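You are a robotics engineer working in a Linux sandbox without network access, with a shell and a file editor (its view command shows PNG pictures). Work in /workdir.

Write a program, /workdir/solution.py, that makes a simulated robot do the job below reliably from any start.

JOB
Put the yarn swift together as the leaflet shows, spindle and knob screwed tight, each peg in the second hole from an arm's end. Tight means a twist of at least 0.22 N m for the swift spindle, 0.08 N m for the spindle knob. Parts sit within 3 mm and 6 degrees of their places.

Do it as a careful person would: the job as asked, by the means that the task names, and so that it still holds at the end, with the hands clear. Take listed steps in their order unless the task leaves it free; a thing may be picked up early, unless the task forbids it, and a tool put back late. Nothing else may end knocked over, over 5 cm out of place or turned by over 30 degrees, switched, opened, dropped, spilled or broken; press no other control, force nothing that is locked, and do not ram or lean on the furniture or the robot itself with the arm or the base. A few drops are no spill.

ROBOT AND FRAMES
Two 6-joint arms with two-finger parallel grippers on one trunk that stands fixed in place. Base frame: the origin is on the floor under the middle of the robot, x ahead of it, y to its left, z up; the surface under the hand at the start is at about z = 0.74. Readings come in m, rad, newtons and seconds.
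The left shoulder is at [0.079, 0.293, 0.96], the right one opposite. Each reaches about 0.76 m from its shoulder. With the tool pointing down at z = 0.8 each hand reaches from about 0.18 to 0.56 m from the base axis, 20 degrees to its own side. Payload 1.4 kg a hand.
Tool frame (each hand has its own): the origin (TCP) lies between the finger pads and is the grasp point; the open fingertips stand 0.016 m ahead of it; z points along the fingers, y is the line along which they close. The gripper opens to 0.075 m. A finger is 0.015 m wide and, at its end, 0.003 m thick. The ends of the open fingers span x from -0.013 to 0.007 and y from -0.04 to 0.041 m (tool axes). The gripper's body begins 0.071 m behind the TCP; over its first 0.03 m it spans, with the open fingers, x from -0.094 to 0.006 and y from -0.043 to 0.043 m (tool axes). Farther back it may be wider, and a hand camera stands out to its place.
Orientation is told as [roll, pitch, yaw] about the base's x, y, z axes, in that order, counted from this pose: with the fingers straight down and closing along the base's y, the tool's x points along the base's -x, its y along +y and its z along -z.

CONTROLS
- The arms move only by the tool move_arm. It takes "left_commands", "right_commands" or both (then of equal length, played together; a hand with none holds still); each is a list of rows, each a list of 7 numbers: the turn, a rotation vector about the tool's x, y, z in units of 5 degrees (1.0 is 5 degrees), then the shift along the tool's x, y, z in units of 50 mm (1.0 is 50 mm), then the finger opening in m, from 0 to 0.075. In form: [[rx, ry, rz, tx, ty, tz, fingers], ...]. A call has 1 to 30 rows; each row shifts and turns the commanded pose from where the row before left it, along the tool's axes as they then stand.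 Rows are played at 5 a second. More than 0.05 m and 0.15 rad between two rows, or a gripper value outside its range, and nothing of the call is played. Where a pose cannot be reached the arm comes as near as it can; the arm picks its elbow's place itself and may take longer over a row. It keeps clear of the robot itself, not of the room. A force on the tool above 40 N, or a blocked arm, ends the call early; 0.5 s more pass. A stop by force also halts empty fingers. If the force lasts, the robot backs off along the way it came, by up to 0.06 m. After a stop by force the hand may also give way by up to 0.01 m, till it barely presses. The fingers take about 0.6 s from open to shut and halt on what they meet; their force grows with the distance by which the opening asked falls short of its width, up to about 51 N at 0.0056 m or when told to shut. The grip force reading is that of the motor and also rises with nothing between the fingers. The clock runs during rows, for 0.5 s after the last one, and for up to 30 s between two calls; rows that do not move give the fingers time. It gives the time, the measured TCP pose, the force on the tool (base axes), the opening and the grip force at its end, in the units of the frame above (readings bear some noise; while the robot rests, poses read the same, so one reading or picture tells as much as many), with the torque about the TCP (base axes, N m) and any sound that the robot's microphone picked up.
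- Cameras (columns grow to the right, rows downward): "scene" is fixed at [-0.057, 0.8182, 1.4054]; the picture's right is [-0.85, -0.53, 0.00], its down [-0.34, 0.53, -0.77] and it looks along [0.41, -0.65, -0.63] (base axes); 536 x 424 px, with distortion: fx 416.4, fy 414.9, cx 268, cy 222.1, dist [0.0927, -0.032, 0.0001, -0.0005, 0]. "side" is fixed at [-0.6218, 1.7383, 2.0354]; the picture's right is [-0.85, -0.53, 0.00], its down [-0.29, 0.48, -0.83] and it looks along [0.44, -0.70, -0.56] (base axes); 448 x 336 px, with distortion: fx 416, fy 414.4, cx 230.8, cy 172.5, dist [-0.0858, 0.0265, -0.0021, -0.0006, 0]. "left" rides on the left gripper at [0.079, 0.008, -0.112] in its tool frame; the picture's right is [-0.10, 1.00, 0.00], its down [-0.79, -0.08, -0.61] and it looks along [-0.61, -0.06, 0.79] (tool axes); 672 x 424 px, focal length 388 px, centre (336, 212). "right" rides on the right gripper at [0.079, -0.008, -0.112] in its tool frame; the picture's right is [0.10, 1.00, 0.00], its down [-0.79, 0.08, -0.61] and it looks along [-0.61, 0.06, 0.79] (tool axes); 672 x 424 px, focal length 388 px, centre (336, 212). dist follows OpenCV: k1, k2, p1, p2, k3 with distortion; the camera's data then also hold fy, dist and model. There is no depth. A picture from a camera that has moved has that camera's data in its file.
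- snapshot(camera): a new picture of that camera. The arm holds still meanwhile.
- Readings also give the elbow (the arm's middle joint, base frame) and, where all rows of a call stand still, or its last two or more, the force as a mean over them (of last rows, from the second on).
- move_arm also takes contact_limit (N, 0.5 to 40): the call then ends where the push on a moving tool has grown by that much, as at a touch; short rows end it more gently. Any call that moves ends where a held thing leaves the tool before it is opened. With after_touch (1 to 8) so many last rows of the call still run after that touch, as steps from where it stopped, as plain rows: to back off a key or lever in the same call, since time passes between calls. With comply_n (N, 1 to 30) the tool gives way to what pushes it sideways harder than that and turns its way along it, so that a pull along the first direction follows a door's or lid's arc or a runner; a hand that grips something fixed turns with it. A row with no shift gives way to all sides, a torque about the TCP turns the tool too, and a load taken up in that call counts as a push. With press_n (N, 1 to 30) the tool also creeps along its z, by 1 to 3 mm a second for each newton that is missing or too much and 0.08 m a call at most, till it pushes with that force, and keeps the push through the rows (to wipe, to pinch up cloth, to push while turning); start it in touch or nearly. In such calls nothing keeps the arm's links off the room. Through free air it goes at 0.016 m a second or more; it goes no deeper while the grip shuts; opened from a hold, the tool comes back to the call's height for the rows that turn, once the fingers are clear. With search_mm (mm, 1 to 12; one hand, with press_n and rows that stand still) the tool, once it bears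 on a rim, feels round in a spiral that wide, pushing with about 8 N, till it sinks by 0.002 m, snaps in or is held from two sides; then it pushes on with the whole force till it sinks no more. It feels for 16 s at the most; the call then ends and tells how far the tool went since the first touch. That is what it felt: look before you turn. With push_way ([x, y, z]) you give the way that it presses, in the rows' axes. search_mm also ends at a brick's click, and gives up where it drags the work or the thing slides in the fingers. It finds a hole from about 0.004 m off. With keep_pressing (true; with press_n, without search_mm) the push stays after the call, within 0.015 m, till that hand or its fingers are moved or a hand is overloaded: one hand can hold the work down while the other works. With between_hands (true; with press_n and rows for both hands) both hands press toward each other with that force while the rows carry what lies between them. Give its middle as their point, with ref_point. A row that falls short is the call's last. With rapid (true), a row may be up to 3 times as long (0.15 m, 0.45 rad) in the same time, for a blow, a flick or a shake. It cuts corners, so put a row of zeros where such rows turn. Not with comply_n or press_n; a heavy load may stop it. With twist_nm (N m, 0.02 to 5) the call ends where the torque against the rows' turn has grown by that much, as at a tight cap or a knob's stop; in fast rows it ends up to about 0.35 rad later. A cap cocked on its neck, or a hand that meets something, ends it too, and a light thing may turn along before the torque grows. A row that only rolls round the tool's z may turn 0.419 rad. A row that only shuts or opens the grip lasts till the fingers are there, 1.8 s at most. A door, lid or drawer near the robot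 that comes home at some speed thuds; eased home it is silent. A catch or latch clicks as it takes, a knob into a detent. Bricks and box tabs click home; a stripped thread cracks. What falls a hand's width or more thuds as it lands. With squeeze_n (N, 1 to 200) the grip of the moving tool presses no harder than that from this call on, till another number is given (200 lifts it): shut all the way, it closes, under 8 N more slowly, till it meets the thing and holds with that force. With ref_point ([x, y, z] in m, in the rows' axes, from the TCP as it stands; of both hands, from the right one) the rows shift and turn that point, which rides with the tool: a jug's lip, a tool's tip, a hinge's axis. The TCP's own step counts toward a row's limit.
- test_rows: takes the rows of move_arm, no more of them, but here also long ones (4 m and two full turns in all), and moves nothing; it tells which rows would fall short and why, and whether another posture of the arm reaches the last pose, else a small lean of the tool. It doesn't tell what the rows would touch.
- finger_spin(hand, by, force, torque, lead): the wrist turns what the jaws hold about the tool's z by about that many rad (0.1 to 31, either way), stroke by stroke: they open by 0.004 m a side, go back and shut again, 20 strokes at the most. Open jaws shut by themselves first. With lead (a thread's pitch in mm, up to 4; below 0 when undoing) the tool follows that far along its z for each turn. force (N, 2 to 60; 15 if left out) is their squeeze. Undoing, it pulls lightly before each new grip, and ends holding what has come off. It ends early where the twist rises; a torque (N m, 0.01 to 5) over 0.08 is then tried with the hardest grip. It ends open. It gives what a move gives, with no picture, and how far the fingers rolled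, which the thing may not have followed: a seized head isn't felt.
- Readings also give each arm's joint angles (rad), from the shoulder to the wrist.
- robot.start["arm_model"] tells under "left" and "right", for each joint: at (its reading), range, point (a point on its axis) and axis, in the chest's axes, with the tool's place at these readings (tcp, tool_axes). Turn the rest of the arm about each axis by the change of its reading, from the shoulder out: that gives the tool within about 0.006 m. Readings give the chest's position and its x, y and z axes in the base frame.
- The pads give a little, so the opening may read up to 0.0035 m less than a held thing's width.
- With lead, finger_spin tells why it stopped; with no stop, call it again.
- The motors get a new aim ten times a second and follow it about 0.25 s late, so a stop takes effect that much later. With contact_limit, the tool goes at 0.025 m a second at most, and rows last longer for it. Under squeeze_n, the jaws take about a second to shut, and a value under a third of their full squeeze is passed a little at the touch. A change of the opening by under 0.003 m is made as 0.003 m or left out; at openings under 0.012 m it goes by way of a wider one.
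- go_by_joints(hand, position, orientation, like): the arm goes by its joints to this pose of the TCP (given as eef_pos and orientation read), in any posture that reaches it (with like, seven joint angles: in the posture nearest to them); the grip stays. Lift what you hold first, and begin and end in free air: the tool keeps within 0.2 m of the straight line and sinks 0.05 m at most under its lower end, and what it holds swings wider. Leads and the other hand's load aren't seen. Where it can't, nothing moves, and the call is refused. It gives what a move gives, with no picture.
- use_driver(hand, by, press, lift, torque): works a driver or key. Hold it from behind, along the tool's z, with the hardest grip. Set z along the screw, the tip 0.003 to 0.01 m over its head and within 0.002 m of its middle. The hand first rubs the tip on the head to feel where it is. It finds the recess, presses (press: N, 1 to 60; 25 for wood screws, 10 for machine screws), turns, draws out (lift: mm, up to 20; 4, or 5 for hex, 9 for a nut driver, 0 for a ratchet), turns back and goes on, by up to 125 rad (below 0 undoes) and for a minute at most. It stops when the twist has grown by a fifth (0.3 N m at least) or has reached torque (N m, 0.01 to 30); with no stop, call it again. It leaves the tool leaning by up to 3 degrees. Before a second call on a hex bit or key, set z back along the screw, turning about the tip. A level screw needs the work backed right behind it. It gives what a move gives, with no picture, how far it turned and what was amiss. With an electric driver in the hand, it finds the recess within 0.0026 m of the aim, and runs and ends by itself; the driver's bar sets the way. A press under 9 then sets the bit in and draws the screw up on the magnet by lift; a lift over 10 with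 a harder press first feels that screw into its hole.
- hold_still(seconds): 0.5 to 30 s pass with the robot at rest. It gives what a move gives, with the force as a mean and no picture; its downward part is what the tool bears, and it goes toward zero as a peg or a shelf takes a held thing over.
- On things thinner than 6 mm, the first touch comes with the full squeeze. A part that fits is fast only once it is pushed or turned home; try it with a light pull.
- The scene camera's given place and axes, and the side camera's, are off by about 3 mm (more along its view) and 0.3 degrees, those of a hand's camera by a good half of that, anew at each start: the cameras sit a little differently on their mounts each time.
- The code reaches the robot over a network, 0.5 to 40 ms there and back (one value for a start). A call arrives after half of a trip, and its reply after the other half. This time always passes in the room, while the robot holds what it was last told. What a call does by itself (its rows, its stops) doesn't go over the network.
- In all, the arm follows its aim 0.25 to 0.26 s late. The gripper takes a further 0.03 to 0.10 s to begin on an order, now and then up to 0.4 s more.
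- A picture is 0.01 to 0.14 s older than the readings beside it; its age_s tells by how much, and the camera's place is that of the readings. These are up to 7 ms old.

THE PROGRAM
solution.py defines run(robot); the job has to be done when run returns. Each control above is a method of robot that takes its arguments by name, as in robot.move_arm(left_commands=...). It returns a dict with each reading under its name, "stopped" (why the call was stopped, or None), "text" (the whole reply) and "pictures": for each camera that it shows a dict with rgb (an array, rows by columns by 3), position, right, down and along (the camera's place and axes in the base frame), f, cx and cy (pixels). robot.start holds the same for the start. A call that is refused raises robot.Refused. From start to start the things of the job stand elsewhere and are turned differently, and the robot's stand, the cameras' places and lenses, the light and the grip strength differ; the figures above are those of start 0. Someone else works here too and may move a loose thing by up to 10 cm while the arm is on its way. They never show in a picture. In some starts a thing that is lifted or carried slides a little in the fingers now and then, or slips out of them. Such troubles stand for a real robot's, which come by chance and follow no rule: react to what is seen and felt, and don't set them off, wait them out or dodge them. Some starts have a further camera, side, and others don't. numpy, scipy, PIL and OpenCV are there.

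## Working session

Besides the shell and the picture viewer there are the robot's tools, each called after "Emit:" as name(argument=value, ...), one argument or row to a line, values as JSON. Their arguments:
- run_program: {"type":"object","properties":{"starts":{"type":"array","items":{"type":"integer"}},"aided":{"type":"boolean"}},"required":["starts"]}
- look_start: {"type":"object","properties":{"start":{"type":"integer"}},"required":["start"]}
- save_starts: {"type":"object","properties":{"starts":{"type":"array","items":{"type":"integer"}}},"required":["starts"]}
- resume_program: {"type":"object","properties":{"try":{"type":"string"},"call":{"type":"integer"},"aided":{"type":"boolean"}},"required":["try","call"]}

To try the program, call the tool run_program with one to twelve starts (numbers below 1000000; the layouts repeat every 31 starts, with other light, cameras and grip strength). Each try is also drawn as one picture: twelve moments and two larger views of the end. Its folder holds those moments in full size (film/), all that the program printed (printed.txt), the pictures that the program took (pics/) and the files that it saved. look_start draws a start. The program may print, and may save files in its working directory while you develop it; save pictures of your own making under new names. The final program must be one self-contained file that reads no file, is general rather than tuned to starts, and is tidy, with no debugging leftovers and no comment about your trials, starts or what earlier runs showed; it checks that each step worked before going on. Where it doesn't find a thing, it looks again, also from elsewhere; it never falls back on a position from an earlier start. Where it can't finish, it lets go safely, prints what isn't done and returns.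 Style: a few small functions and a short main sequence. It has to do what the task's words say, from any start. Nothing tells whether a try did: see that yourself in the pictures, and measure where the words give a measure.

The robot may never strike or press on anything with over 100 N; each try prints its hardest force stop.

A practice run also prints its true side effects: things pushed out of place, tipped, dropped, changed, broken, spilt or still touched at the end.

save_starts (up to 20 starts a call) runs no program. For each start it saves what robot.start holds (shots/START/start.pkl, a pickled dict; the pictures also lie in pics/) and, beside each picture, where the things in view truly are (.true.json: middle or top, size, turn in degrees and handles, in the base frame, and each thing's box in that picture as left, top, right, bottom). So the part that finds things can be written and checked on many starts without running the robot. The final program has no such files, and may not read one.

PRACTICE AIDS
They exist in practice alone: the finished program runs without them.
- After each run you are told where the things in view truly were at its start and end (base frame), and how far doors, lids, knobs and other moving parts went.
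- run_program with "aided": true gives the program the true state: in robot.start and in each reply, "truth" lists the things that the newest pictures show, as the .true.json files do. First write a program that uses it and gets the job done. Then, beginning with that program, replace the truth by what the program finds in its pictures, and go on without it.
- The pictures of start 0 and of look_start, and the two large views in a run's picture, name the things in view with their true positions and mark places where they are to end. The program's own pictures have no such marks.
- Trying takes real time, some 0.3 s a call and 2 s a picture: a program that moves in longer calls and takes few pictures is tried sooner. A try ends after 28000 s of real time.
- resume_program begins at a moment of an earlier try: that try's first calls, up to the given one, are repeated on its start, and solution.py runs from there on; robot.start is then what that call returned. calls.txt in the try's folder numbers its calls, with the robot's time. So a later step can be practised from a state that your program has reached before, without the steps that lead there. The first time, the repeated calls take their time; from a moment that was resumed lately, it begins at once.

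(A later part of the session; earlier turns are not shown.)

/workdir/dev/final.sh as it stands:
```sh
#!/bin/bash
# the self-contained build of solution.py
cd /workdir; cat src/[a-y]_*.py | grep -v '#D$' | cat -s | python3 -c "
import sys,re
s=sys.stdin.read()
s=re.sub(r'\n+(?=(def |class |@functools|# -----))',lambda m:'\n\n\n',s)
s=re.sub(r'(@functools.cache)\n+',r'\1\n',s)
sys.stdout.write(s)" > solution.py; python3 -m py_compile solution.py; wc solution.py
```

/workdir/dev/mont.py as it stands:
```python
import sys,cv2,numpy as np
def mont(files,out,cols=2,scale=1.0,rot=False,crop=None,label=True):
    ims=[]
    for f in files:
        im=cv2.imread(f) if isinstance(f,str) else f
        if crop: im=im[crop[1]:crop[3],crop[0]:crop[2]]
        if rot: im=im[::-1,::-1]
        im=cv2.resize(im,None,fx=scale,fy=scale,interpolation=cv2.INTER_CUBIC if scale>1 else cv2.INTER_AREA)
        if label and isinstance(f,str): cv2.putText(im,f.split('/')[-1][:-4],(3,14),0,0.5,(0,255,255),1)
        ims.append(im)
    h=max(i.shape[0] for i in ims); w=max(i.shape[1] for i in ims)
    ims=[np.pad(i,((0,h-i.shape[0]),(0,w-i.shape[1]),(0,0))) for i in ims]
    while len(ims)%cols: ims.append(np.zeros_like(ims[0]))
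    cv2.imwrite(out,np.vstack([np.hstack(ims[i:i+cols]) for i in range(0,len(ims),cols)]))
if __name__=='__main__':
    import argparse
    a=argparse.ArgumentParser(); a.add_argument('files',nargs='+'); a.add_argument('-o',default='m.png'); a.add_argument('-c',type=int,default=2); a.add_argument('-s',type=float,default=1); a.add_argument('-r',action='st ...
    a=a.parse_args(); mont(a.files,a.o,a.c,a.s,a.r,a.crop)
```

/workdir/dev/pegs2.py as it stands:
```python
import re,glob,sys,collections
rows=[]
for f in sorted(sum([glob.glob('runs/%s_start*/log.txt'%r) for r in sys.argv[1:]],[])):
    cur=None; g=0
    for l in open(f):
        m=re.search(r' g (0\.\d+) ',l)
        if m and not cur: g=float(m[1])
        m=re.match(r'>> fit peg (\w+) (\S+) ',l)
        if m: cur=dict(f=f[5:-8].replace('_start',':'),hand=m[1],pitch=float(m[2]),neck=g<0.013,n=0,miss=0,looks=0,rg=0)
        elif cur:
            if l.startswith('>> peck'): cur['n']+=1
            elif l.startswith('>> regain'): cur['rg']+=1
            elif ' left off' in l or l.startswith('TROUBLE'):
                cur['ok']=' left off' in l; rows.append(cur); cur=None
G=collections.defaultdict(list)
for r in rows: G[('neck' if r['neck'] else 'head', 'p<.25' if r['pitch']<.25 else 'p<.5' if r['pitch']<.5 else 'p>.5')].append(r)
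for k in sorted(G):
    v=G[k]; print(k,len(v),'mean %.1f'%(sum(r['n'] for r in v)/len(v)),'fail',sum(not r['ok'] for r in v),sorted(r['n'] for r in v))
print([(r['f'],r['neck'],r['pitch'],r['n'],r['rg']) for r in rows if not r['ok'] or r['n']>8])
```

```bash
cd /workdir; cat src/i_steps.py src/k_main.py
```

```text
# ---------------------------------------------------------------- looking round

LOOKOUTS = [np.array([x, y, TABLE]) for x in (0.27, 0.42, 0.57) for y in (-0.3, -0.05, 0.2, 0.45)]


def obstacles(bench, *but):
    return Relief([thing for thing in bench.things + [bench.stand] if thing not in but])


def park(bench, hand):
    aside = pose([0.17, 0.56 * hand.sign, 0.95], tool_at(1.15 * hand.sign, 0.1))
    if norm(hand.p - aside[:3, 3]) > 0.08:
        hand.lag = np.zeros(6)
        hand.play(route(hand, aside, obstacles(bench, hand.held)))


def travel(bench, hand, T):
    """Bring the tool to T, after getting the other hand out of the way."""
    park(bench, bench.hands[hand is bench.hands[0]])
    hand.lag = np.zeros(6)
    hand.play(route(hand, T, obstacles(bench, hand.held)))


def look_at(bench, point):
    """Look at the point from above, if possible with an empty hand, and search that picture for whatever is lost."""
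    best = (np.inf, None, None)
    for hand in bench.hands:
        sight = apply(hand.camera.local, 0.33 * unit([0, -0.22, 1]))
        turns = [tool_at(yaw, pitch) for yaw in TURNS for pitch in (-0.15, 0, 0.2)]
        poses = np.array([pose(point - R @ sight, R) for R in turns])
        relief = obstacles(bench, hand.held)
        total = cost(hand, poses, relief, OPEN) + 0.3 * np.abs(hand.joints(poses) - hand.joints(hand.T)).max(1)
        if hand.held:
            total += 5 + relief.crowding(poses @ hand.held.local, hand.held.shape.skin)
        if total.min() < best[0]:
            best = (total.min(), hand, poses[total.argmin()])
    _, hand, T = best
    if hand is None:
        return {}
    if not hand.held:
        hand.grip = OPEN
    travel(bench, hand, T)
    seen = bench.look(hand)
    bench.search()
    return seen


def scan(bench, picture):
    """Search a picture of the scene camera for the large things that are lost."""
    view = View(picture, bench.scene)
    for thing in list(bench.lost):
        if thing.shape.radius > 0.1:
            bench.find(view, thing)


def locate(bench, thing):
    """If the thing is lost, look for it: where it was last, in the scene with the hands aside, then all over the table."""
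    thing = thing.chain[-1]
    last = np.r_[thing.p[:2], TABLE]
    if thing in bench.lost and thing.p[2]:
        look_at(bench, last)
    if thing in bench.lost and is_bar(thing):
        for hand in bench.hands:
            park(bench, hand)
        scan(bench, bench.robot.snapshot(camera="scene")["pictures"]["scene"])
    points = sorted(LOOKOUTS, key=lambda point: norm(point - last))
    for point in points + [point + RANDOM.uniform([-0.05, 0.03, 0], [0.07, 0.15, 0]) for point in points]:
        if thing in bench.lost:
            look_at(bench, point)
    if thing in bench.lost:
        raise Trouble(f"the {thing.name} is nowhere to be seen")


def tell_apart(bench, kind, *shapes):
    """The two feet differ only in the side that their notch is on, and so do the two arms."""
    lower, upper = bench.parts["lower " + kind], bench.parts["upper " + kind]
    margin = 0
    for thing, sign in ((lower, 1), (upper, -1)) * 2:
        if abs(margin) < 12:
            look_at(bench, thing.p + 0.03 * RANDOM.normal(size=3) * [1, 1, 0] * (margin != 0))
            doubt = 2 * bench.belief.doubt(thing, bench.view.camera) + LEEWAY
            fits = [bench.view.fit(Thing(kind, shape, thing.T), bench.around(thing), doubt) for shape in shapes]
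            margin += sign * sum(k * found.count * (found.met - 0.5) for k, found in zip((1, -1), fits) if all(fits))
            P('>> twins', kind, round(margin), [f and (round(f.met, 2), f.count) for f in fits])  #D
    for thing, name, shape in zip((lower, upper) if margin > 0 else (upper, lower), ("lower ", "upper "), shapes):
        thing.name, thing.shape = name + kind, shape
        bench.parts[thing.name] = thing


def survey(bench):
    """Find everything: large things in the scene picture, the rest with the hands' cameras."""
    scan(bench, bench.robot.start["pictures"]["scene"])
    for hand in bench.hands:
        bench.look(hand)
        bench.search()
    for name in ("block", "spindle"):
        bench.forget(bench.parts[name])
        locate(bench, bench.parts[name])
    for thing in bench.parts.values():
        locate(bench, thing)
    tell_apart(bench, "foot", LOWER_FOOT, UPPER_FOOT)
    tell_apart(bench, "arm", LOWER_ARM, UPPER_ARM)


def vouched(seen, thing):
    """Whether anything was seen of the thing and of all that stands with it."""
    return any(seen[other] for other in seen if other.chain[-1] is thing.chain[-1])


def must_see(bench, hand, thing):
    """Look, and make sure that the thing is where it should be."""
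    seen = bench.look(hand)
    if seen.get(thing) is False and (thing.name == "peg" or not vouched(seen, thing)):
        bench.missed = thing if thing.name == "peg" else thing.chain[-1]
        raise Trouble(f"the {thing.name} is not where it was")
    return seen


def verify(bench, thing):
    """Have a good look at a thing that was missed. What is gone from there is lost, till it is found again."""
    seen = look_at(bench, thing.p) or {thing: False}
    near = [other for other in seen if seen[other] is False and norm(other.p - thing.p) < 0.1]
    for gone in {other.chain[-1] for other in near if not vouched(seen, other)}:
        bench.forget(gone)
    if thing in near and thing.carrier and vouched(seen, thing):
        bench.forget(thing)
    bench.search()


# ---------------------------------------------------------------- taking parts and setting them down

def reach_for(bench, hand, thing, way):
    """Put the open fingers round the thing."""
    hand.grip = way.opening
    travel(bench, hand, before(grasp(thing, way)))
    must_see(bench, hand, thing)
    hand.settle(raised(grasp(thing, way), 0.028), 0.003)
    hand.trim()
    hand.go(raised(grasp(thing, way), 0.005), stride=0.012)
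    must_see(bench, hand, thing)
    hand.settle(grasp(thing, way), 0.001, tries=2)


def close_on(bench, hand, thing, width):
    """Shut the fingers, which centres the thing between them and turns it flat against them."""
    hand.fingers(0)
    if abs(hand.opening - width) > 0.004:
        bench.shake(thing, 3)
        raise Trouble(f"the fingers have not closed on the {thing.name}")
    local = inv(hand.T) @ thing.T
    if is_bar(thing):
        local = moved(local, turn=swing(local[:3, 1], Y * np.sign(local[1, 1])))
    else:
        local = moved(local, turn=swing(local[:3, 2], unit(local[:3, 2] * [1, 0, 1])))
    ahead = np.r_[unit(np.cross(hand.T[:3, 1], Z)) @ hand.T[:3, :3], 0, 0, 0]
    spread = np.vstack([np.diag([0.0007, 0.0007, 0.0007, 0.008, 0.02, 0.008]), 0.0015 * ahead])
    bench.belief.put(thing, moved(local, -Y * local[1, 3]), spread, hand)
    hand.held, hand.width = thing, hand.opening


def lift(hand, height):
    """Straight up at first, then on to that height as near to straight as the arm can."""
    top = within_reach(hand, hand.reading(moved(hand.T, Z * height + (overhang(hand.held) if hand.held else 0))))
    start = raised(hand.arm.read, min(height, 0.02))
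    hand.play(line(hand.arm.read, start, 0.012) + line(start, top, 0.015))


def take(bench, hand, thing, way):
    hand.mishaps.append(grasp(thing, way))
    reach_for(bench, hand, thing, way)
    close_on(bench, hand, thing, way.width)
    lift(hand, 0.035)
    hand.mishaps.pop()
    bench.look(hand)


def let_go(bench, hand, carrier=None):
    thing, hand.held = hand.held, None
    hand.fingers(hand.opening + 0.014)
    bench.belief.hand_over(thing, carrier)
    bench.belief.loosen(thing, [0.001] * 3 + [0.01] * 3)


def withdraw(bench, hand):
    lift(hand, 0.045)
    return bench.look(hand)


def best_variant(bench, hand, goal, rise):
    thing = hand.held
    costs = delivery(hand, thing, inv(thing.local), goal, rise, obstacles(bench, thing))
    if np.isinf(costs.min()):
        raise Trouble(f"the {thing.name} can't be brought to its place as it is held")
    return variants(thing, goal)[costs.argmin()]


def set_down(bench, hand, goal):
    """Put the held thing on the table."""
    thing = hand.held
    goal = best_variant(bench, hand, goal, 0.02)
    travel(bench, hand, raised(goal, 0.02) @ inv(thing.local))
    bench.look(hand)
    hand.trim()
    hand.go(raised(goal, -0.002) @ inv(thing.local), stride=0.007)
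    let_go(bench, hand)
    roll = 30 if lies(thing) else 1
    bench.belief.put(thing, levelled(thing.T, rest_for(thing)), play(thing) * [3, 3, 2, roll, roll, 3])
    if withdraw(bench, hand).get(thing) is False:
        verify(bench, thing)


# ---------------------------------------------------------------- where to build, and where parts wait

# Half sizes of the rectangles about the site, along the lower foot and across it, that a waiting part has to keep out of.
FEET = [(0.16, 0.045), (0.055, 0.16)]
KEEP_OUT = {"lower foot": [], "upper foot": FEET[:1], "spindle": FEET, "ring": [(0.175, 0.06), (0.065, 0.175)], "lower arm": FEET,
            "upper arm": FEET + [(0.05, 0.225)], "knob": [(0.24, 0.055), (0.055, 0.24), (0.1, 0.1)], "peg": [(0.25, 0.25)]}
CROSS = np.array([(a, b, -0.01) for k in np.linspace(-0.145, 0.145, 15) for w in (-0.03, 0.03) for a, b in ((k, w), (w, k))])
SWEEP = np.array([(r * np.cos(a), r * np.sin(a), 0.052) for r in (0.17, 0.204) for a in np.arange(0, 2 * np.pi, 0.08)])


def in_the_way(thing, poses):
    """For each of these poses in the site's frame, whether the thing would hinder the work from there."""
    points = np.abs(spread_out(poses, thing.shape.skin)[..., :2])
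    return sum(((points < half).all(2).any(1) for half in KEEP_OUT[thing.name]), np.zeros(len(poses), bool))


def choose_site(bench):
    """A place for the lower foot: near both arms, with room for the swift to spin, and with few parts to clear away."""
    foot, loose = bench.parts["lower foot"], [thing for thing in bench.parts.values() if thing.name in KEEP_OUT]
    sites = np.array([levelled(foot.T, rest_for(foot))] + [
        pose((x, y, 0), rot(Z * yaw)) @ rest_for(foot)
        for x, y, yaw in itertools.product(np.arange(0.33, 0.48, 0.0125), np.arange(0.04, 0.36, 0.02), TURNS[:12])])
    relief, places = obstacles(bench, *loose), sites[:, :2, 3]
    total = relief.crowding(sites, SWEEP) + relief.crowding(sites, CROSS) + 50 * ~bench.on_table(sites, CROSS)
    total += 100 * np.maximum(np.linalg.norm(places - shoulder(1)[:2], axis=1) - 0.4, 0)
    total += 25 * np.maximum(np.linalg.norm(places - shoulder(-1)[:2], axis=1) - 0.58, 0)
    total += sum((3 if is_bar(thing) else 2) * in_the_way(thing, np.linalg.inv(sites) @ thing.T) for thing in loose)
    total[0] -= 1.5
    P('>> site', total.min().round(1), total.argmin(), places[total.argmin()], round(np.degrees(heading(sites[total.argmin(), :3, 0]))))  #D
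    return sites[total.argmin()]


def rest_for(thing):
    return KINDS[thing.name].rests[thing.name == "spindle"]


def rests(bench, thing, relief, count):
    """Some free places on the table where the thing can wait."""
    turned = np.array([pose(R=rot(Z * yaw)) @ rest_for(thing) for yaw in RANDOM.uniform(-np.pi, np.pi, 200)])
    poses = np.tile(turned, (80 if is_bar(thing) else 20, 1, 1))
    poses[:, :2, 3] += RANDOM.uniform([0.24, -0.35], [0.6, 0.6], (len(poses), 2))
    poses = poses[bench.on_table(poses, 1.1 * thing.shape.skin[::7])]
    poses = poses[~in_the_way(thing, inv(bench.site) @ poses)]
    crowding = relief.crowding(poses, thing.shape.skin)
    return poses[np.argsort(crowding, kind="stable")[:min(count, (crowding < 0.5).sum())]]


def plan_relay(bench, thing, goal, rise):
    """The cheapest move to a free place from which the thing can go to the goal, if one is given: cost, hand, way, place."""
    relief, best = obstacles(bench, thing), (np.inf, None, None, None)
    options = pickups(bench.hands, thing, relief)
    for rest in rests(bench, thing, relief, 60) if options else ():
        total, hand, way = plan_move(options, thing, rest, 0.02, relief)
        if total < best[0]:
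            there = Thing(thing.name, thing.shape, rest)
            onward = pickups(bench.hands, there, relief)
            total += plan_move(onward, there, rest if goal is None else goal, rise, relief)[0]
            best = min(best, (total, hand, way, rest), key=lambda plan: plan[0])
    P('PLAN relay', thing.name, '%.1f' % best[0], best[1] and (best[1].name, np.round(best[2], 3), best[3][:2, 3]))  #D
    return best


def hemmed_in(bench, thing):
    """Whether the thing is a bar that lies too near the robot's stand for a good grip."""
    if not is_bar(thing) or thing.p[0] > 0.25:
        return False
    grips = pickups(bench.hands, thing, obstacles(bench, thing))
    P('>> hemmed', thing.name, thing.p, min([value + near_stand(hand, grasp(thing, way), way.opening) for value, hand, way in grips], default=99))  #D
    return all(value + near_stand(hand, grasp(thing, way), way.opening) > 5 for value, hand, way in grips)


def hooks(hand, thing, out):
    """Ways to hook the shut fingers behind a bar, beside its notch: cost, pose of the tool, and which end that pulls out."""
    _, half_width, half_height = thing.shape.skin.max(0)
    for offset, behind, turn, pitch, lean in itertools.product(
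            (-0.11, -0.042, 0.042, 0.11), (0.014, 0.009), (-1.57, 1.57), (0, 0.3), (0.65, 0.8)):
        R = rot(np.cross(Z, out) * lean) @ tool_at(heading(out) + turn, pitch)
        tip = apply(thing.T, [offset, 0, half_height - 0.009]) - out * (half_width + behind)
        hook = pose(tip - 0.016 * R[:, 2], R)
        points = apply(hand.reading(moved(hook, 0.004 * out + 0.014 * Z)), hand_skin(0))
        overlap = np.max(0.176 - points[np.abs(points[:, 2] - 0.825) < 0.03, 0], initial=0)
        yield strain(hand, hook) + 400 * overlap + 15 * abs(offset) - 100 * behind + lean, hook, offset


def draw_out(bench, thing):
    """Pull a bar away from the robot's stand. It swings about its far end."""
    relief, out, options = obstacles(bench, thing), thing.T[:3, 1] * np.sign(thing.T[0, 1]), []
    for hand in bench.hands:
        for (value, hook, offset), pull in itertools.product(hooks(hand, thing, out), (0.05, 0.035, 0.02)):
            pivot = thing.p - thing.T[:3, 0] * np.sign(offset) * thing.shape.radius
            pulled = moved(thing.T, turn=swing(hook[:3, 3] - pivot, hook[:3, 3] + out * pull - pivot) * Z, about=pivot)
            poses = np.array([moved(hook, 0.03 * (out + Z)), moved(hook, out * (pull + 0.012))])
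            total = value + cost(hand, poses, relief, 0).sum() + relief.crowding(pulled[None], thing.shape.skin)[0]
            options.append((total - 50 * pull, hand, pulled, inv(thing.T) @ hook, *poses))
    total, hand, pulled, hold, waiting, end = min(options, key=lambda option: option[0])
    P('>> draw', thing.name, hand.name, total, hold[:3, 2:].T.round(3), gap(thing.T, pulled).round(3))  #D
    if total < LAST_RESORT:
        hand.fingers(0)
        travel(bench, hand, waiting)
        must_see(bench, hand, thing)
        hook = thing.T @ hold
        with contextlib.suppress(Trouble):
            hand.settle(moved(hook, 0.004 * out + 0.014 * Z), 0.003)
        with contextlib.suppress(Trouble):
            hand.go(hook, hook, stride=0.007)
        hand.go(end, end, stride=0.007)
        lift(hand, 0.06)
        thing.local = pulled
        bench.forget(thing)
        locate(bench, thing)
    return total < LAST_RESORT


def free_up(bench, thing):
    """Find the thing, and get it out from beside the robot's stand if need be."""
    locate(bench, thing)
    for _ in range(3):
        if not hemmed_in(bench, thing) or not draw_out(bench, thing):
            return


def put_aside(bench, thing, goal=None, rise=0.02, limit=np.inf):
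    """Move the thing to a better place, if that can be done for less than the limit."""
    total, hand, way, rest = plan_relay(bench, thing, goal, rise)
    if total < limit:
        take(bench, hand, thing, way)
        set_down(bench, hand, rest)
    return total < limit


def empty(bench, hand):
    """Set down what the hand holds, at the easiest free place: as it should rest, else a little higher, else on end."""
    thing = hand.held
    if thing is None:
        return
    relief = obstacles(bench, thing)
    places = rests(bench, thing, relief, 100)
    on_end = [pose((*place[:2, 3], TABLE - thing.shape.skin[:, 2].min())) for place in places if not is_bar(thing)]
    for goals in (places, [raised(place, 0.008) for place in places], on_end):
        costs = [delivery(hand, thing, inv(thing.local), goal, 0.02, relief).min() for goal in goals]
        if np.isfinite(costs).any():
            return set_down(bench, hand, goals[np.argmin(costs)])
    raise Trouble(f"there is no place to set the {thing.name} down")


def fetch(bench, thing, goal, rise):
    """Take the thing up so that it can go to the goal; if no one grasp does that well, move it to a better place first."""
    for hand in bench.hands:
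        if hand.held is thing:
            if np.isfinite(delivery(hand, thing, inv(thing.local), goal, rise, obstacles(bench, thing)).min()):
                return hand
        empty(bench, hand)
    for relays in range(3):
        free_up(bench, thing)
        relief = obstacles(bench, thing)
        total, hand, way = plan_move(pickups(bench.hands, thing, relief), thing, goal, rise, relief)
        P('PLAN', thing.name, '%.1f' % total, hand and hand.name, way and np.round(way, 3))  #D
        stays = thing.name in ("peg", "spindle") and not lies(thing)
        if total < 6 + 3 * relays or stays and hand or not put_aside(bench, thing, goal, rise, total - 1.5):
            break
    else:
        hand = None
    if hand is None:
        if bench.parts["lower arm"].carrier is bench.parts["spindle"]:
            turn_arms(bench, 0.8, 0.2)
        raise Trouble(f"the {thing.name} can't be brought to its place")
    take(bench, hand, thing, way)
    return hand


def askew(thing):
    return is_bar(thing) and thing.p[2] > rest_for(thing)[2, 3] + 0.0035


def lay_foot(bench):
    """Clear a site, and lay the lower foot there."""
    foot = bench.parts["lower foot"]
    for hand in bench.hands:
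        empty(bench, hand)
    for thing in bench.parts.values():
        locate(bench, thing)
    bench.site = choose_site(bench)
    for thing in sorted(bench.parts.values(), key=lambda thing: (not askew(thing), thing.shape.radius)):
        if thing.name in KEEP_OUT and (askew(thing) or in_the_way(thing, inv(bench.site)[None] @ thing.T)[0]):
            free_up(bench, thing)
            if not put_aside(bench, thing):
                look_at(bench, LOOKOUTS[RANDOM.integers(len(LOOKOUTS))])
                raise Trouble(f"the {thing.name} can't be cleared away")
    if norm(gap(foot.T, bench.site)) > 0.01:
        set_down(bench, fetch(bench, foot, bench.site, 0.02), bench.site)
    locate(bench, foot)
    if off_site(bench, 0.02):
        raise Trouble("the lower foot is not at its site")


def off_site(bench, margin):
    """Whether the lower foot is shifted or turned from its site by about that much."""
    foot = bench.parts["lower foot"]
    return norm(foot.p - bench.site[:3, 3]) + foot.shape.radius * abs(foot.T[:3, 0] @ bench.site[:3, 1]) / 2 > margin


# ---------------------------------------------------------------- the job

def recover(bench):
    """After a trouble: lift the hands off whatever they touch, and look for what was missed or dropped."""
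    for hand in bench.hands:
        if hand.slipped and hand.opening < 0.003:
            bench.forget(hand.held)
            hand.held = None
        elif hand.slipped:
            hand.width, bench.view = hand.opening, hand.picture()
            bench.regain(hand, [hand.held.local @ pose(Z * slide) for slide in np.linspace(-0.044, 0.044, 23)], 40)
        if hand.p[2] < TABLE + 0.18:
            hand.lag = np.zeros(6)
            with contextlib.suppress(Trouble):
                if not hand.held and hand.opening > 0.003:
                    hand.fingers(hand.opening + 0.014)
                lift(hand, 0.04)
    missed, bench.missed = bench.missed, None
    if missed:
        verify(bench, missed)


def persist(bench, step, *details):
    """Do a step, and after a trouble do it again; if that goes on, with a fresh grip."""
    for attempt in range(9):
        try:
            if attempt:
                recover(bench)
            for hand in bench.hands if attempt in (3, 6) else ():
                empty(bench, hand)
            return step(bench, *details)
        except (Trouble, ValueError, bench.robot.Refused) as trouble:
            print(f"{trouble}; trying again")
            P('TROUBLE', step.__name__, trouble); checkpoint(bench, 'trouble_%d' % bench.robot.n)  #D
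    raise Trouble("it failed too often")


def steps(bench):
    """The leaflet's steps: what each one is for, how it is done, and with what."""
    _, _, lower_arm, upper_arm, lower_foot, upper_foot, knob, ring, spindle = bench.parts.values()
    crosswise = rot(Z * np.pi / 2)
    in_foot = Joint(upper_foot, pose(Z * 0.0375), 0.0195, -0.045, male=True, rest=0.0075)
    on_top = Joint(spindle, pose(Z * 0.0452), 0.0113, -0.0115, rest=0.0072)
    holes = [Joint(arm, pose([x, 0, 0.043]), 0.014, -0.049, male=True) for arm in (lower_arm, upper_arm) for x in (-0.14, 0.14)]
    return [("laying the lower foot", lay_foot),
            ("crossing the feet", mount, upper_foot, Joint(lower_foot, pose(R=crosswise), 0.021), cross_lap),
            ("setting the spindle in", mount, spindle, in_foot),
            ("tightening the spindle", screw, spindle, in_foot, 0.42),
            ("putting the ring on", mount, ring, Joint(spindle, pose(Z * 0.0117), 0.0383, -0.005)),
            ("putting the lower arm on", mount, lower_arm, Joint(spindle, pose(Z * 0.0247), 0.0283, -0.008)),
            ("putting the upper arm on", mount, upper_arm, Joint(lower_arm, pose(R=crosswise), 0.0203)),
            ("putting the knob on", mount, knob, on_top),
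            ("tightening the knob", screw, knob, on_top, 0.22),
            *[(f"setting peg {number}", set_peg, holes, number) for number in range(1, 5)],
            ("squaring the arms up", square_up, holes)]


def stow(bench):
    for hand in bench.hands:
        empty(bench, hand)
    for hand in bench.hands:
        park(bench, hand)


def run(robot):
    robot = Rob(robot)  #D
    bench, to_do = Bench(robot), [("finding the parts",)]
    try:
        persist(bench, survey)
        versus(bench); checkpoint(bench, 'survey')  #D
        to_do = steps(bench)
        while to_do:
            persist(bench, *to_do[0][1:])
            checkpoint(bench, 'step%d' % (15 - len(to_do)))  #D
            del to_do[0]
        print("The yarn swift is together.")
    except Trouble:
        print("Not done: " + ", ".join(step[0] for step in to_do))
    try:
        persist(bench, stow)
    except Trouble:
        print("The hands could not be put away.")
```

```bash
cd /workdir; dev/final.sh; cp solution.py bak/solution_041final.py; grep -n "PLAN\|TROUBLE\|>> fit\|>> peg" runs/041_start376/log.txt | cut -c1-200 | tail -50
```

```text
  2229  13549 107220 solution.py
53:PLAN lower foot 0.6 left [0.   0.3  0.   0.04 0.  ]
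63:TROUBLE lay_foot the left arm was stopped: stopped in row 4 (left hand): the held thing left the tool; the commanded pose is now the measured one
75:PLAN lower foot 1.1 left [0.   0.3  0.04 0.04 0.  ]
86:TROUBLE lay_foot the left arm was stopped: stopped in row 4 (left hand): the held thing left the tool; the commanded pose is now the measured one
98:PLAN lower foot 1.2 left [0.   0.75 0.   0.04 0.  ]
115:PLAN upper foot 2.0 left [0.   0.45 0.05 0.04 0.  ]
126:>> fit upper foot left 0.45 [ 0.3   0.75  1.74  0.24  1.37 -0.46]
142:PLAN spindle 4.6 left [ 3.14  0.9  -0.01  0.03 -0.4 ]
153:>> fit spindle left -0.68 [-0.09  0.93  1.56  0.79  0.9   1.32]
368:PLAN ring 5.8 right [1.05 0.75 0.   0.03 0.  ]
380:>> fit ring right 0.76 [0.92 1.07 1.02 0.24 1.66 0.02]
415:PLAN lower arm 1.7 left [3.14 0.3  0.03 0.03 0.  ]
428:>> fit lower arm left 0.3 [ 0.29  0.65  1.57  0.66  1.43 -0.53]
466:PLAN upper arm 1.4 left [0.   0.3  0.04 0.03 0.  ]
469:TROUBLE mount the upper arm is not where it was
475:PLAN upper arm 2.2 left [ 0.    0.3  -0.04  0.03  0.  ]
486:>> fit upper arm left 0.29 [0.38 0.53 1.76 0.72 1.84 1.09]
726:TROUBLE mount the upper arm does not go in
730:PLAN upper arm 1.7 left [0.   0.45 0.04 0.03 0.  ]
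741:>> fit upper arm left 0.5 [0.26 0.6  1.68 0.57 2.   0.93]
780:PLAN knob 1.8 left [0.   0.3  0.   0.03 0.  ]
792:>> fit knob left 0.3 [0.28 0.66 1.43 1.13 1.86 1.78]
1007:>> peg 0.8 0
1008:PLAN peg 0.8 right [5.5  0.3  0.   0.02 0.  ]
1020:>> fit peg right 0.3 [ 0.96  0.77  1.07  0.95  1.51 -0.24]
1035:>> peg left off [-0.1  0.   0.9] tilt [-0.2  0.1]  true [0.339, 0.098, 0.857] y25 est-true [-3.5 -1.7 -0.7]
1037:>> peg 2.2 0
1038:PLAN peg 2.2 right [5.76 0.75 0.   0.01 0.  ]
1048:>> fit peg right 0.74 [ 0.68  0.88  1.16  0.3   1.6  -0.04]
1077:>> peg left off [-0.   0.1  0.5] tilt [-0.  0.]  true [0.532, 0.074, 0.857] y-25 est-true [-5.4 -3.5  0.9]
1079:>> peg 3.6 0
1080:PLAN peg 3.6 right [5.5  0.9  0.   0.01 0.  ]
1090:>> fit peg right 0.92 [ 1.11  1.04  0.95  0.17  1.56 -0.09]
1194:TROUBLE set_peg the peg does not go in
1197:>> peg 3.0 0
1198:>> fit peg right 0.9 [ 1.14  0.91  1.19  0.08  1.62 -0.05]
1301:TROUBLE set_peg the peg does not go in
1304:>> peg 2.9 0
1305:>> fit peg right 0.91 [ 1.13  0.73  1.54 -0.09  1.55 -0.1 ]
1408:TROUBLE set_peg the peg does not go in
1417:>> peg 1.3 0
1418:PLAN peg 1.3 right [0.79 0.6  0.   0.01 0.  ]
1428:>> fit peg right 0.61 [ 1.11  0.75  1.32  0.41  1.52 -0.13]
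1450:>> peg left off [ 0.1 -0.1  1.3] tilt [-0.2 -0.2]  true [0.308, 0.194, 0.857] y-58 est-true [-3.7 -1.8  1.3]
1452:>> peg 10.2 3.141592653589793
1470:PLAN peg 7.6 right [ 0.   -0.1   0.    0.01  0.  ]
1471:PLAN relay peg 4.1 ('right', array([ 0.  , -0.1 ,  0.  ,  0.01,  0.  ]), array([ 0.4 , -0.34]))
1489:PLAN peg 2.9 right [ 0.   -0.7   0.    0.01  0.  ]
1500:>> fit peg right 0.82 [0.92 0.62 1.59 0.36 2.23 0.75]
1515:>> peg left off [-0.1 -0.1  1.6] tilt [ 0.7 -0. ]  true [0.434, 0.045, 0.857] y-29 est-true [-3.7  0.1 -0.4]
```

```bash
cd /workdir; python3 dev/pegs2.py 041 | cut -c1-200 | tail -60
```

```text
('head', 'p<.5') 15 mean 1.5 fail 0 [1, 1, 1, 1, 1, 1, 1, 1, 1, 2, 2, 2, 2, 2, 3]
('head', 'p>.5') 13 mean 4.8 fail 3 [1, 1, 1, 1, 2, 2, 2, 2, 3, 5, 14, 14, 14]
('neck', 'p>.5') 24 mean 2.6 fail 1 [1, 1, 1, 1, 1, 1, 1, 1, 1, 1, 1, 1, 1, 1, 1, 2, 2, 3, 3, 4, 4, 4, 12, 14]
[('041:376', False, 0.92, 14, 0), ('041:376', False, 0.9, 14, 0), ('041:376', False, 0.91, 14, 0), ('041:386', True, 0.61, 12, 0), ('041:399', True, 0.59, 14, 14)]
```

```bash
cd /workdir; sed -n 1079,1135p runs/041_start376/log.txt | cut -c1-220; cat dev/pegs2.py
```

```text
>> peg 3.6 0
PLAN peg 3.6 right [5.5  0.9  0.   0.01 0.  ]
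   #649 891.9s r 26r  [0.437, -0.2257, 0.8613] F [0.0, 0.9, 1.0] M [0.0, 0.03, 0.06] g 0.0319 0 
 look 203 right peg block peg
   #651 893.0s r 2r  [0.4529, -0.2485, 0.8457] F [-1.2, -1.2, 0.2] M [-0.02, -0.01, -0.06] g 0.0319 0 
   #652 893.9s r 2r  [0.458, -0.2451, 0.8277] F [0.4, -0.6, 1.2] M [0.05, 0.07, -0.02] g 0.0319 0 
 look 204 right peg block peg
   #654 894.8s r 1r  [0.4547, -0.2459, 0.8177] F [0.3, 0.1, 0.4] M [-0.01, 0.06, 0.0] g 0.0319 0 
   #655 896.1s r 1r  [0.4547, -0.2458, 0.8176] F [-0.7, 0.8, 2.1] M [-0.03, 0.08, -0.02] g 0.0134 53 
   #656 897.4s r 4r  [0.4513, -0.2474, 0.8464] F [0.0, 0.1, -0.1] M [0.04, -0.03, 0.0] g 0.0134 52 
 look 205 right peg(-0,-1,0|0.1) block peg
>> fit peg right 0.92 [ 1.11  1.04  0.95  0.17  1.56 -0.09]
   #658 904.4s r 30r  [0.343, 0.3016, 0.9626] F [1.2, 1.4, 1.4] M [-0.06, 0.04, 0.0] g 0.0134 53 
   #659 905.4s r 2r  [0.3431, 0.3044, 0.9239] F [0.5, 2.0, 0.4] M [-0.02, 0.0, -0.02] g 0.0134 53 
 look 206 right Larm peg Uarm
   #661 906.7s r 2r  [0.3505, 0.3027, 0.9069] F [1.2, 4.5, 0.0] M [-0.05, 0.04, -0.03] g 0.0134 53 
 look 207 right Larm(1,0,0|0.7) peg Uarm
   #663 909.2s r 9r  [0.3512, 0.303, 0.8888] F [0.5, 1.5, 1.6] M [-0.04, 0.03, 0.03] g 0.0134 53 
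>> peck peg [0. 0.] [ -2.8   3.4 -10.5] [ 0.  -0.4 -0.2]
 look 208 right Larm(-1,0,-1|4.4) peg Uarm(-0,0,-0|0.9)
>>   then [-0.7  2.1  0.1]
   #665 910.8s r 2r  [0.3497, 0.303, 0.9038] F [2.3, 2.5, -1.2] M [0.0, -0.01, -0.01] g 0.0134 53 
 look 209 right Larm(0,1,1|1.3) peg Uarm(1,1,-0|0.6)
>>   top [-0.4  1.4  3.5]
   #667 913.7s r 9r  [0.3475, 0.3016, 0.89] F [0.7, 1.2, 1.6] M [-0.02, 0.0, 0.02] g 0.0134 53 
>> peck peg [0. 0.] [ -2.5   3.1 -10.3] [ 0.3 -0.5  0.2]
 look 210 right Larm(1,-2,-1|4.2) peg Uarm(-1,-1,0|1.0)
>>   then [-0.5  5.2 -0.1]
   #669 915.2s r 2r  [0.3456, 0.2986, 0.9014] F [-0.8, 1.0, -0.7] M [0.0, -0.01, 0.03] g 0.0134 53 
 look 211 right Larm(1,0,1|1.5) peg Uarm(0,1,-0|1.0)
>>   top [-4.   4.2  1. ]
   #671 918.1s r 9r  [0.3463, 0.2975, 0.8891] F [1.0, 1.9, 1.6] M [-0.07, -0.02, 0.03] g 0.0134 53 
>> peck peg [0. 0.] [ -4.4   3.8 -11.2] [-0.  -0.4 -0.1]
 look 212 right Larm(0,-1,-1|4.5) peg Uarm(-1,-1,0|0.9)
>>   then [-1.7  4.2  0.1]
   #673 919.9s r 2r  [0.3429, 0.2958, 0.9018] F [2.2, 3.8, -0.5] M [-0.04, 0.02, 0.01] g 0.0134 53 
 look 213 right Larm(-0,1,2|2.0) peg Uarm(0,1,-0|1.1)
>>   top [-3.9  2.8  1. ]
   #675 922.9s r 9r  [0.3425, 0.2989, 0.8887] F [0.5, 1.4, 2.0] M [-0.04, 0.05, 0.04] g 0.0134 53 
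>> peck peg [0. 0.] [ -0.4   4.9 -12.2] [-0.  -0.1 -0.1]
 look 214 right Larm(1,-1,-1|4.5) peg Uarm(-1,-0,0|0.7)
>>   then [ 0.7  6.7 -0.3]
   #677 924.5s r 2r  [0.3408, 0.2983, 0.899] F [-0.5, -0.9, 0.0] M [0.01, -0.03, 0.02] g 0.0134 53 
 look 215 right Larm(-0,1,1|1.0) peg Uarm(-0,0,-0|1.0)
>>   top [-2.8  6.5  0.1]
   #679 927.4s r 9r  [0.3418, 0.2985, 0.8886] F [-1.3, -1.9, 1.6] M [0.04, 0.04, 0.01] g 0.0134 53 
>> peck peg [0. 0.] [ -2.    5.1 -10.3] [-0.  -0.1 -0.3]
 look 216 right Larm(-1,-0,-1|4.0) peg Uarm(-1,-0,0|0.9)
>>   then [-0.7  4.9 -0.1]
   #681 929.0s r 2r  [0.3406, 0.2967, 0.8983] F [-2.0, -2.9, -0.5] M [0.07, -0.01, 0.03] g 0.0134 53 
 look 217 right Larm(0,0,1|1.3) peg Uarm(-0,0,-0|1.0)
>>   top [-2.8  3.5  0.1]
   #683 932.0s r 9r  [0.3396, 0.2981, 0.8893] F [-0.7, -0.6, 1.1] M [0.07, 0.02, -0.03] g 0.0134 52 
>> peck peg [0. 0.] [-1.  5. -9.] [0.1 0.2 0.1]
 look 218 right Larm(0,-0,-0|3.7) peg Uarm(-1,-0,0|0.9)
>>   then [ 0.3  5.4 -0.1]
   #685 933.4s r 2r  [0.3379, 0.2953, 0.8989] F [0.2, -0.1, -0.1] M [0.02, -0.03, -0.01] g 0.0134 53 
import re,glob,sys,collections
rows=[]
for f in sorted(sum([glob.glob('runs/%s_start*/log.txt'%r) for r in sys.argv[1:]],[])):
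    cur=None; g=0
    for l in open(f):
        m=re.search(r' g (0\.\d+) ',l)
        if m and not cur: g=float(m[1])
        m=re.match(r'>> fit peg (\w+) (\S+) ',l)
        if m: cur=dict(f=f[5:-8].replace('_start',':'),hand=m[1],pitch=float(m[2]),neck=g<0.013,n=0,miss=0,looks=0,rg=0)
        elif cur:
            if l.startswith('>> peck'): cur['n']+=1
            elif l.startswith('>> regain'): cur['rg']+=1
            elif ' left off' in l or l.startswith('TROUBLE'):
                cur['ok']=' left off' in l; rows.append(cur); cur=None
G=collections.defaultdict(list)
for r in rows: G[('neck' if r['neck'] else 'head', 'p<.25' if r['pitch']<.25 else 'p<.5' if r['pitch']<.5 else 'p>.5')].append(r)
for k in sorted(G):
    v=G[k]; print(k,len(v),'mean %.1f'%(sum(r['n'] for r in v)/len(v)),'fail',sum(not r['ok'] for r in v),sorted(r['n'] for r in v))
print([(r['f'],r['neck'],r['pitch'],r['n'],r['rg']) for r in rows if not r['ok'] or r['n']>8])
```

```bash
cd /workdir; cat src/f_hand.py; sed -n 486,560p runs/041_start376/log.txt | cut -c1-160
```

```text
# ---------------------------------------------------------------- hands

OPEN = 0.075
BUMP = 11.0  # N, more than the joints' friction shows in free air
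ARM_ERRORS = [0.03] * 5 + [0.07] + [0.03] * 4 + [0.006] * 3 + [0.012] * 2 + [0.005] * 3
WOBBLE = np.array([0.0006] * 3 + [0.0026] * 3)
MOST_LAG = np.array([0.01] * 3 + [0.04] * 3)


class Arm(Thing):
    """The tool's pose by its reading, with the joints' offsets and sag and the errors of the base and the tool."""

    def __init__(self, sign):
        super().__init__("arm", local=np.zeros(len(ARM_ERRORS)))
        self.sign, self.read, self.cache = sign, None, None

    def true(self, read, errors=None):
        e = self.local if errors is None else errors
        q = inverse(self.sign, read)
        T, joints = forward(self.sign, q)
        out = np.array([np.cos(q[0]), -self.sign * np.sin(q[0]), 0])
        load = np.r_[(joints[:3] - T[:3, 3]) @ out, (joints[3] - T[:3, 3]) @ np.cross(Z, out)]
        T = forward(self.sign, q + e[:6] + np.r_[0, e[6:10] * load, 0])[0] @ inv(T) @ read @ pose(e[15:])
        return moved(T, e[10:13], np.r_[e[13:15], 0], shoulder(self.sign))

    def note(self, read):
        self.read, self.cache = read, {}

    @property
    def T(self):
        if "T" not in self.cache:
            self.cache["T"] = self.true(self.read)
        return self.cache["T"]

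    def nudge(self, step):
        self.local = self.local + step
        self.cache.pop("T", None)

    def own_slope(self):
        if "slope" not in self.cache:
            steps = self.local + 1e-5 * np.eye(len(self.local))
            self.cache["slope"] = np.column_stack([gap(self.T, self.true(self.read, e)) / 1e-5 for e in steps])
        return self.cache["slope"]


def line(A, B, stride, turn=0.14):
    """The poses of the rows that lead straight from A to B."""
    d = gap(A, B)
    count = int(np.ceil(max(norm(d[:3]) / stride, norm(d[3:]) / min(turn, 9 * stride), 1e-3)))
    return [between(A, B, (i + 1) / count) for i in range(count)]


class Trouble(Exception):
    """A step did not go as planned."""


class Hand(Thing):
    """A gripper with its camera. It is told true poses, and works out the readings that go with them."""

    def __init__(self, robot, side, belief):
        self.robot, self.belief, self.sign = robot, belief, 1 if side == "left" else -1
        self.arm = belief.enter(Arm(self.sign), ARM_ERRORS)
        super().__init__(side, carrier=self.arm)
        belief.enter(self, WOBBLE)
        self.grip, self.held, self.width, self.aligned, self.mishaps = OPEN, None, 0, False, []
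        self.note(robot.start)
        self.command, self.lag = self.arm.read, np.zeros(6)
        mount = inv(self.arm.read) @ stated_pose(robot.start["pictures"][side])
        self.camera = belief.enter(Thing("camera", local=mount, carrier=self), [0.002] * 3 + [0.003] * 3)

    def note(self, reply):
        R = Rotation.from_euler("xyz", reply[self.name + "_orientation"]).as_matrix() @ DOWN
        read = pose(reply[self.name + "_eef_pos"], R)
        if self.arm.read is not None:
            keep = np.exp(-norm(gap(self.arm.read, read) * [8, 8, 8, 2, 2, 2]) - 0.02)
            self.local = between(np.eye(4), self.local, keep)
            self.belief.loosen(self, WOBBLE * np.sqrt(1 - keep ** 2), keep)
            self.belief.loosen(self.arm, np.multiply(ARM_ERRORS, 0.02 * np.sqrt(1 - keep)))
        self.arm.note(read)
        self.reply, self.force = reply, np.array(reply[self.name + "_contact_force"])
        self.opening = reply[self.name + "_opening"]
        self.shape = gripper(round(self.opening * 500) * 2)

    def picture(self):
        return View(self.robot.snapshot(camera=self.name)["pictures"][self.name], self.camera)

    def reading(self, T):
        """The reading at which the tool truly is at T."""
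        read = T
        for _ in range(4):
            d = gap(self.arm.true(read) @ self.local, T)
            read = moved(read, d[:3], d[3:])
        return read

    def pushing(self, T, force, point):
        """The command under which the tool, held at T, pushes with that force at that point."""
        return sprung(self.sign, self.reading(T), np.r_[force, np.cross(point - T[:3, 3], force)])

    def joints(self, poses):
        """The joint readings, roughly, for true poses of the tool."""
        return inverse(self.sign, poses) - self.arm.local[:6]

    def play(self, path, grip=None, **options):
        """Set the fingers if a grip is given; then go through these readings, one a row, commanding ahead by the lag."""
        aims = [self.command]
        if grip is not None:
            self.grip, aims = grip, aims * 2
        for T in path:
            wanted = moved(T, self.lag[:3], self.lag[3:])
            aim = clamped(self.sign, wanted)
            if norm(gap(aim, wanted)[:3]) > 0.02:
                raise Trouble(f"the {self.name} arm does not reach that far")
            aims += line(aims[-1], aim, 0.049, 0.44 if "rapid" in options else 0.14)
        for first in range(0, len(aims) - 1, 30):
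            part = aims[first:first + 31]
            steps = [inv(A) @ B for A, B in zip(part, part[1:])]
            rows = [[*map(float, np.r_[np.degrees(rotvec(d)) / 5, d[:3, 3] / 0.05]), self.grip] for d in steps]
            self.note(self.robot.move_arm(**{self.name + "_commands": rows}, **options))
            self.command = part[-1]
            stopped = self.reply["stopped"]
            if stopped or "out of reach" in self.reply["text"] or norm(gap(self.command, self.arm.read)[:3]) > 0.06:
                self.rest()
                raise Trouble(f"the {self.name} arm was stopped: {stopped or 'it fell short'}")
            if self.slipped:
                raise Trouble(f"the {self.held.name} has slipped")

    @property
    def slipped(self):
        return self.held and abs(self.opening - self.width) > 0.003

    def rest(self):
        """Take the load off the arm: its command becomes the pose that it has."""
        here = {"position": "_eef_pos", "orientation": "_orientation", "like": "_joint angles"}
        self.command, self.lag = self.arm.read, np.zeros(6)
        self.note(self.robot.go_by_joints(hand=self.name, **{key: self.reply[self.name + v] for key, v in here.items()}))

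    def trim(self):
        """Make up, from now on, for what friction and load keep the tool behind its command in free air."""
        self.lag = np.clip(gap(self.arm.read, self.command), -MOST_LAG, MOST_LAG)

    def go(self, *poses, stride=0.02):
        path = [self.arm.read]
        for T in poses:
            path += line(path[-1], self.reading(T), stride)
        self.play(path[1:])

    def settle(self, T, within, tries=3):
        """Go to T in free air, and correct till it is that near."""
        for _ in range(tries):
            d = gap(self.T, T)
            if max(norm(d[:2]), abs(d[2]) / 2, norm(d[3:]) / 12) < within:
                break
            if norm(self.force) > BUMP:
                raise Trouble(f"the {self.name} hand has met something")
            self.trim()
            self.go(T)

    def fingers(self, opening):
        self.grip = float(np.clip(opening, 0, OPEN))
        self.play([self.arm.read])
>> fit upper arm left 0.29 [0.38 0.53 1.76 0.72 1.84 1.09]
   #292 393.2s l 30r  [0.3682, 0.1611, 0.9015] F [-2.0, 0.2, -0.2] M [-0.06, 0.12, 0.02] g 0.0317 52 
   #293 394.7s l 5r  [0.4008, 0.1744, 0.8604] F [0.8, -1.4, -0.3] M [-0.05, 0.11, 0.0] g 0.0317 53 
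 look 80 left Larm(0,2,-0|1.5) Ufoot Lfoot Uarm! spindle. ring. Uarm!
>> regain upper arm 0.23 (np.float64(0.44), 125, [-0.0, -0.0, 0.0, 0.002, -0.001, -0.0])
   #295 398.6s l 3r  [0.4209, 0.1612, 0.8514] F [-0.4, 0.9, -0.2] M [-0.06, 0.05, 0.0] g 0.0317 53 
 look 81 left Larm(-0,0,-1|0.5) Ufoot(0,-1,-0|0.3) Lfoot. spindle. Uarm! ring. Uarm!
>> regain upper arm 0.53 (np.float64(0.56), 128, [0.0, 0.0, -0.001, -0.009, 0.008, -0.001])
   #297 403.1s l 8r  [0.432, 0.1522, 0.8495] F [-0.2, -2.0, 7.2] M [0.2, -0.11, 0.1] g 0.0317 53 
>> peck upper arm [0 6] [-3.1  9.9  8.1] [-0.4 -1.1 -0.3]
 look 82 left Larm Ufoot Lfoot Uarm! spindle ring. Uarm!
>> regain upper arm 0.47 (np.float64(0.5), 128, [0.0, 0.0, -0.001, -0.011, 0.011, -0.002])
>> feel [-2.6 10.3  8.3]
   #299 407.8s l 8r  [0.4141, 0.1511, 0.8502] F [0.5, -0.9, 3.0] M [0.05, -0.09, 0.04] g 0.0317 52 
>> peck upper arm [0.8 0. ] [ 0.1 -0.6 -0.4] [ 0.3  0.1 -0. ]
 look 83 left Larm(-0,0,-2|0.4) Ufoot Lfoot. Uarm! spindle. ring. Uarm!
>>   then [-2.  -0.4 -0.2] -0.2
   #301 410.6s l 8r  [0.4125, 0.1501, 0.8493] F [-2.9, 0.8, 3.2] M [0.09, -0.1, -0.02] g 0.0317 53 
>> peck upper arm [0.8 0. ] [-0.  -0.4 -0.4] [ 0.1 -0.3  0. ]
 look 84 left Larm(0,-1,-1|0.5) Ufoot Lfoot. Uarm! spindle. ring. Uarm!
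>>   then [-1.  -1.   0.2] -0.7
   #303 413.1s l 5r  [0.4132, 0.1525, 0.8496] F [-1.8, -0.2, 0.6] M [-0.04, -0.03, 0.03] g 0.0317 53 
 look 85 left Larm(1,2,1|0.5) Ufoot Lfoot. Uarm! spindle. ring. Uarm!
>> home [-1.4 -1.1  0.1] -20.3 -0.2
   #305 415.9s l 8r  [0.4133, 0.1482, 0.85] F [0.8, 0.2, 3.1] M [0.08, -0.07, -0.03] g 0.0317 53 
>> peck upper arm [1. 0.] [ 1.6  1.8 -0.1] [-0.4  0.2  0. ]
 look 86 left Larm(1,-2,-1|0.7) Ufoot Lfoot. Uarm! spindle. ring. knob. Uarm!
>>   then [0.4 0.1 0.5] -0.2
   #307 419.1s l 8r  [0.4102, 0.1481, 0.8497] F [-0.1, 0.5, 2.3] M [0.08, -0.09, 0.01] g 0.0317 53 
>> peck upper arm [1.5 0. ] [ 2.4 -1.4 -0.1] [ 0.2  0.2 -0.1]
 look 87 left Larm Ufoot Lfoot. Uarm! spindle. ring. knob. Uarm!
>>   then [ 2.3 -1.7  0. ] -0.4
   #309 422.3s l 8r  [0.4129, 0.1478, 0.8495] F [0.0, -1.1, 3.9] M [0.15, -0.18, 0.06] g 0.0317 53 
>> peck upper arm [1.5 0. ] [ 0.5  0.3 -0.1] [ 0.   0.2 -0.1]
 look 88 left Larm Ufoot Lfoot. Uarm! spindle. ring. knob. Uarm!
>>   then [ 1.1  0.4 -0.1] -0.5
   #311 425.5s l 8r  [0.412, 0.148, 0.8493] F [-1.5, 0.7, 0.9] M [-0.01, -0.05, 0.02] g 0.0317 53 
>> peck upper arm [ 1.8 -0.2] [ 1.7 -0.3 -0.3] [-0.   0.2 -0.1]
 look 89 left Larm Ufoot Lfoot. Uarm! spindle. ring. knob. Uarm!
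>>   then [ 1.6 -0.3 -0. ] -0.7
   #313 427.9s l 5r  [0.4123, 0.1479, 0.8489] F [-0.4, 0.3, 1.0] M [0.02, 0.01, 0.03] g 0.0317 53 
 look 90 left Larm(1,0,0|0.2) Ufoot Lfoot. Uarm! spindle. ring. Uarm!
>> home [ 2.3 -0.3 -0. ] -20.3 -0.6
   #315 431.1s l 8r  [0.412, 0.1454, 0.8485] F [-0.3, -1.1, 5.3] M [0.21, -0.21, 0.04] g 0.0317 53 
>> peck upper arm [2.5 0.2] [ 4.3  1.2 -0.9] [-0.1  0.1  0.1]
 look 91 left Larm Ufoot Lfoot Uarm! spindle. ring. knob. Uarm!
>>   then [ 4.2  1.3 -0.4] -1.3
   #317 433.6s l 5r  [0.4123, 0.1454, 0.8482] F [-2.4, -0.4, 0.8] M [0.02, 0.03, -0.04] g 0.0317 53 
 look 92 left Larm(1,0,-0|0.2) Ufoot Lfoot Uarm! spindle. ring. knob. Uarm!
>> home [ 4.7  1.3 -0.2] -20.3 -1.2
   #319 436.7s l 8r  [0.4119, 0.1474, 0.8487] F [-0.3, 0.2, 3.6] M [0.1, -0.13, 0.06] g 0.0317 53 
>> peck upper arm [2.5 0.2] [ 3.7 -0.6 -0.2] [0.2 0.1 0.1]
 look 93 left Larm Ufoot Lfoot. Uarm! spindle. ring. Uarm!
>>   then [ 3.7 -0.6 -0. ] -1.0
   #321 439.2s l 5r  [0.4123, 0.1479, 0.8489] F [1.1, -1.3, 0.9] M [0.04, 0.06, 0.07] g 0.0317 53 
 look 94 left Larm(1,1,0|0.2) Ufoot Lfoot. Uarm! spindle. ring. Uarm!
>> home [ 4.1 -0.7 -0. ] -20.3 -0.6
   #323 442.2s l 8r  [0.4159, 0.1493, 0.8486] F [-1.6, -0.9, 4.7] M [0.16, -0.12, 0.08] g 0.0317 53 
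>> peck upper arm [ 0.2 -0.2] [ 0.6  0.9 -0.6] [-0.   0.2  0.3]
 look 95 left Larm(-0,-1,-1|0.1) Ufoot Lfoot Uarm! spindle. ring. Uarm!
>>   then [-0.5  0.7  0.1] -1.1
   #325 444.9s l 5r  [0.4162, 0.149, 0.8489] F [-0.7, -0.6, 3.6] M [0.07, -0.06, 0.05] g 0.0317 53 
 look 96 left Larm Ufoot Lfoot Uarm! spindle. ring. Uarm!
>> home [-0.2  0.6  0.4] -20.3 -0.6
   #327 448.1s l 8r  [0.4128, 0.1494, 0.8484] F [-1.6, -0.6, 4.3] M [0.15, -0.15, 0.04] g 0.0317 53 
>> peck upper arm [2.2 0.2] [ 2.  -2.5 -0.2] [ 0.7 -0.  -0.2]
 look 97 left Larm Ufoot Lfoot. Uarm! spindle. ring. Uarm!
>>   then [ 1.3 -2.6  0.2] -1.1
   #329 450.6s l 5r  [0.4173, 0.1505, 0.8489] F [0.0, -0.5, -0.9] M [-0.04, 0.1, 0.01] g 0.0317 53 
 look 98 left Larm(1,1,0|0.4) Ufoot Lfoot Uarm! spindle. ring. Uarm!
>> home [-1.4  0.5  0.9] -20.3 -0.1
   #331 452.8s l 2r  [0.4162, 0.1523, 0.8585] F [-1.4, 0.7, -1.5] M [-0.08, 0.05, -0.01] g 0.0317 53 
   #332 454.1s l 3r  [0.3947, 0.1684, 0.8611] F [0.9, 0.1, -2.2] M [-0.09, 0.1, -0.01] g 0.0317 52 
 look 99 left Larm(-2,2,-0|0.5) Ufoot(1,-2,1|0.6) Lfoot Uarm! spindle. ring. Uarm!
>> regain upper arm 0.34 (np.float64(0.35), 125, [0.0, 0.001, 0.009, 0.019, -0.022, -0.002])
```

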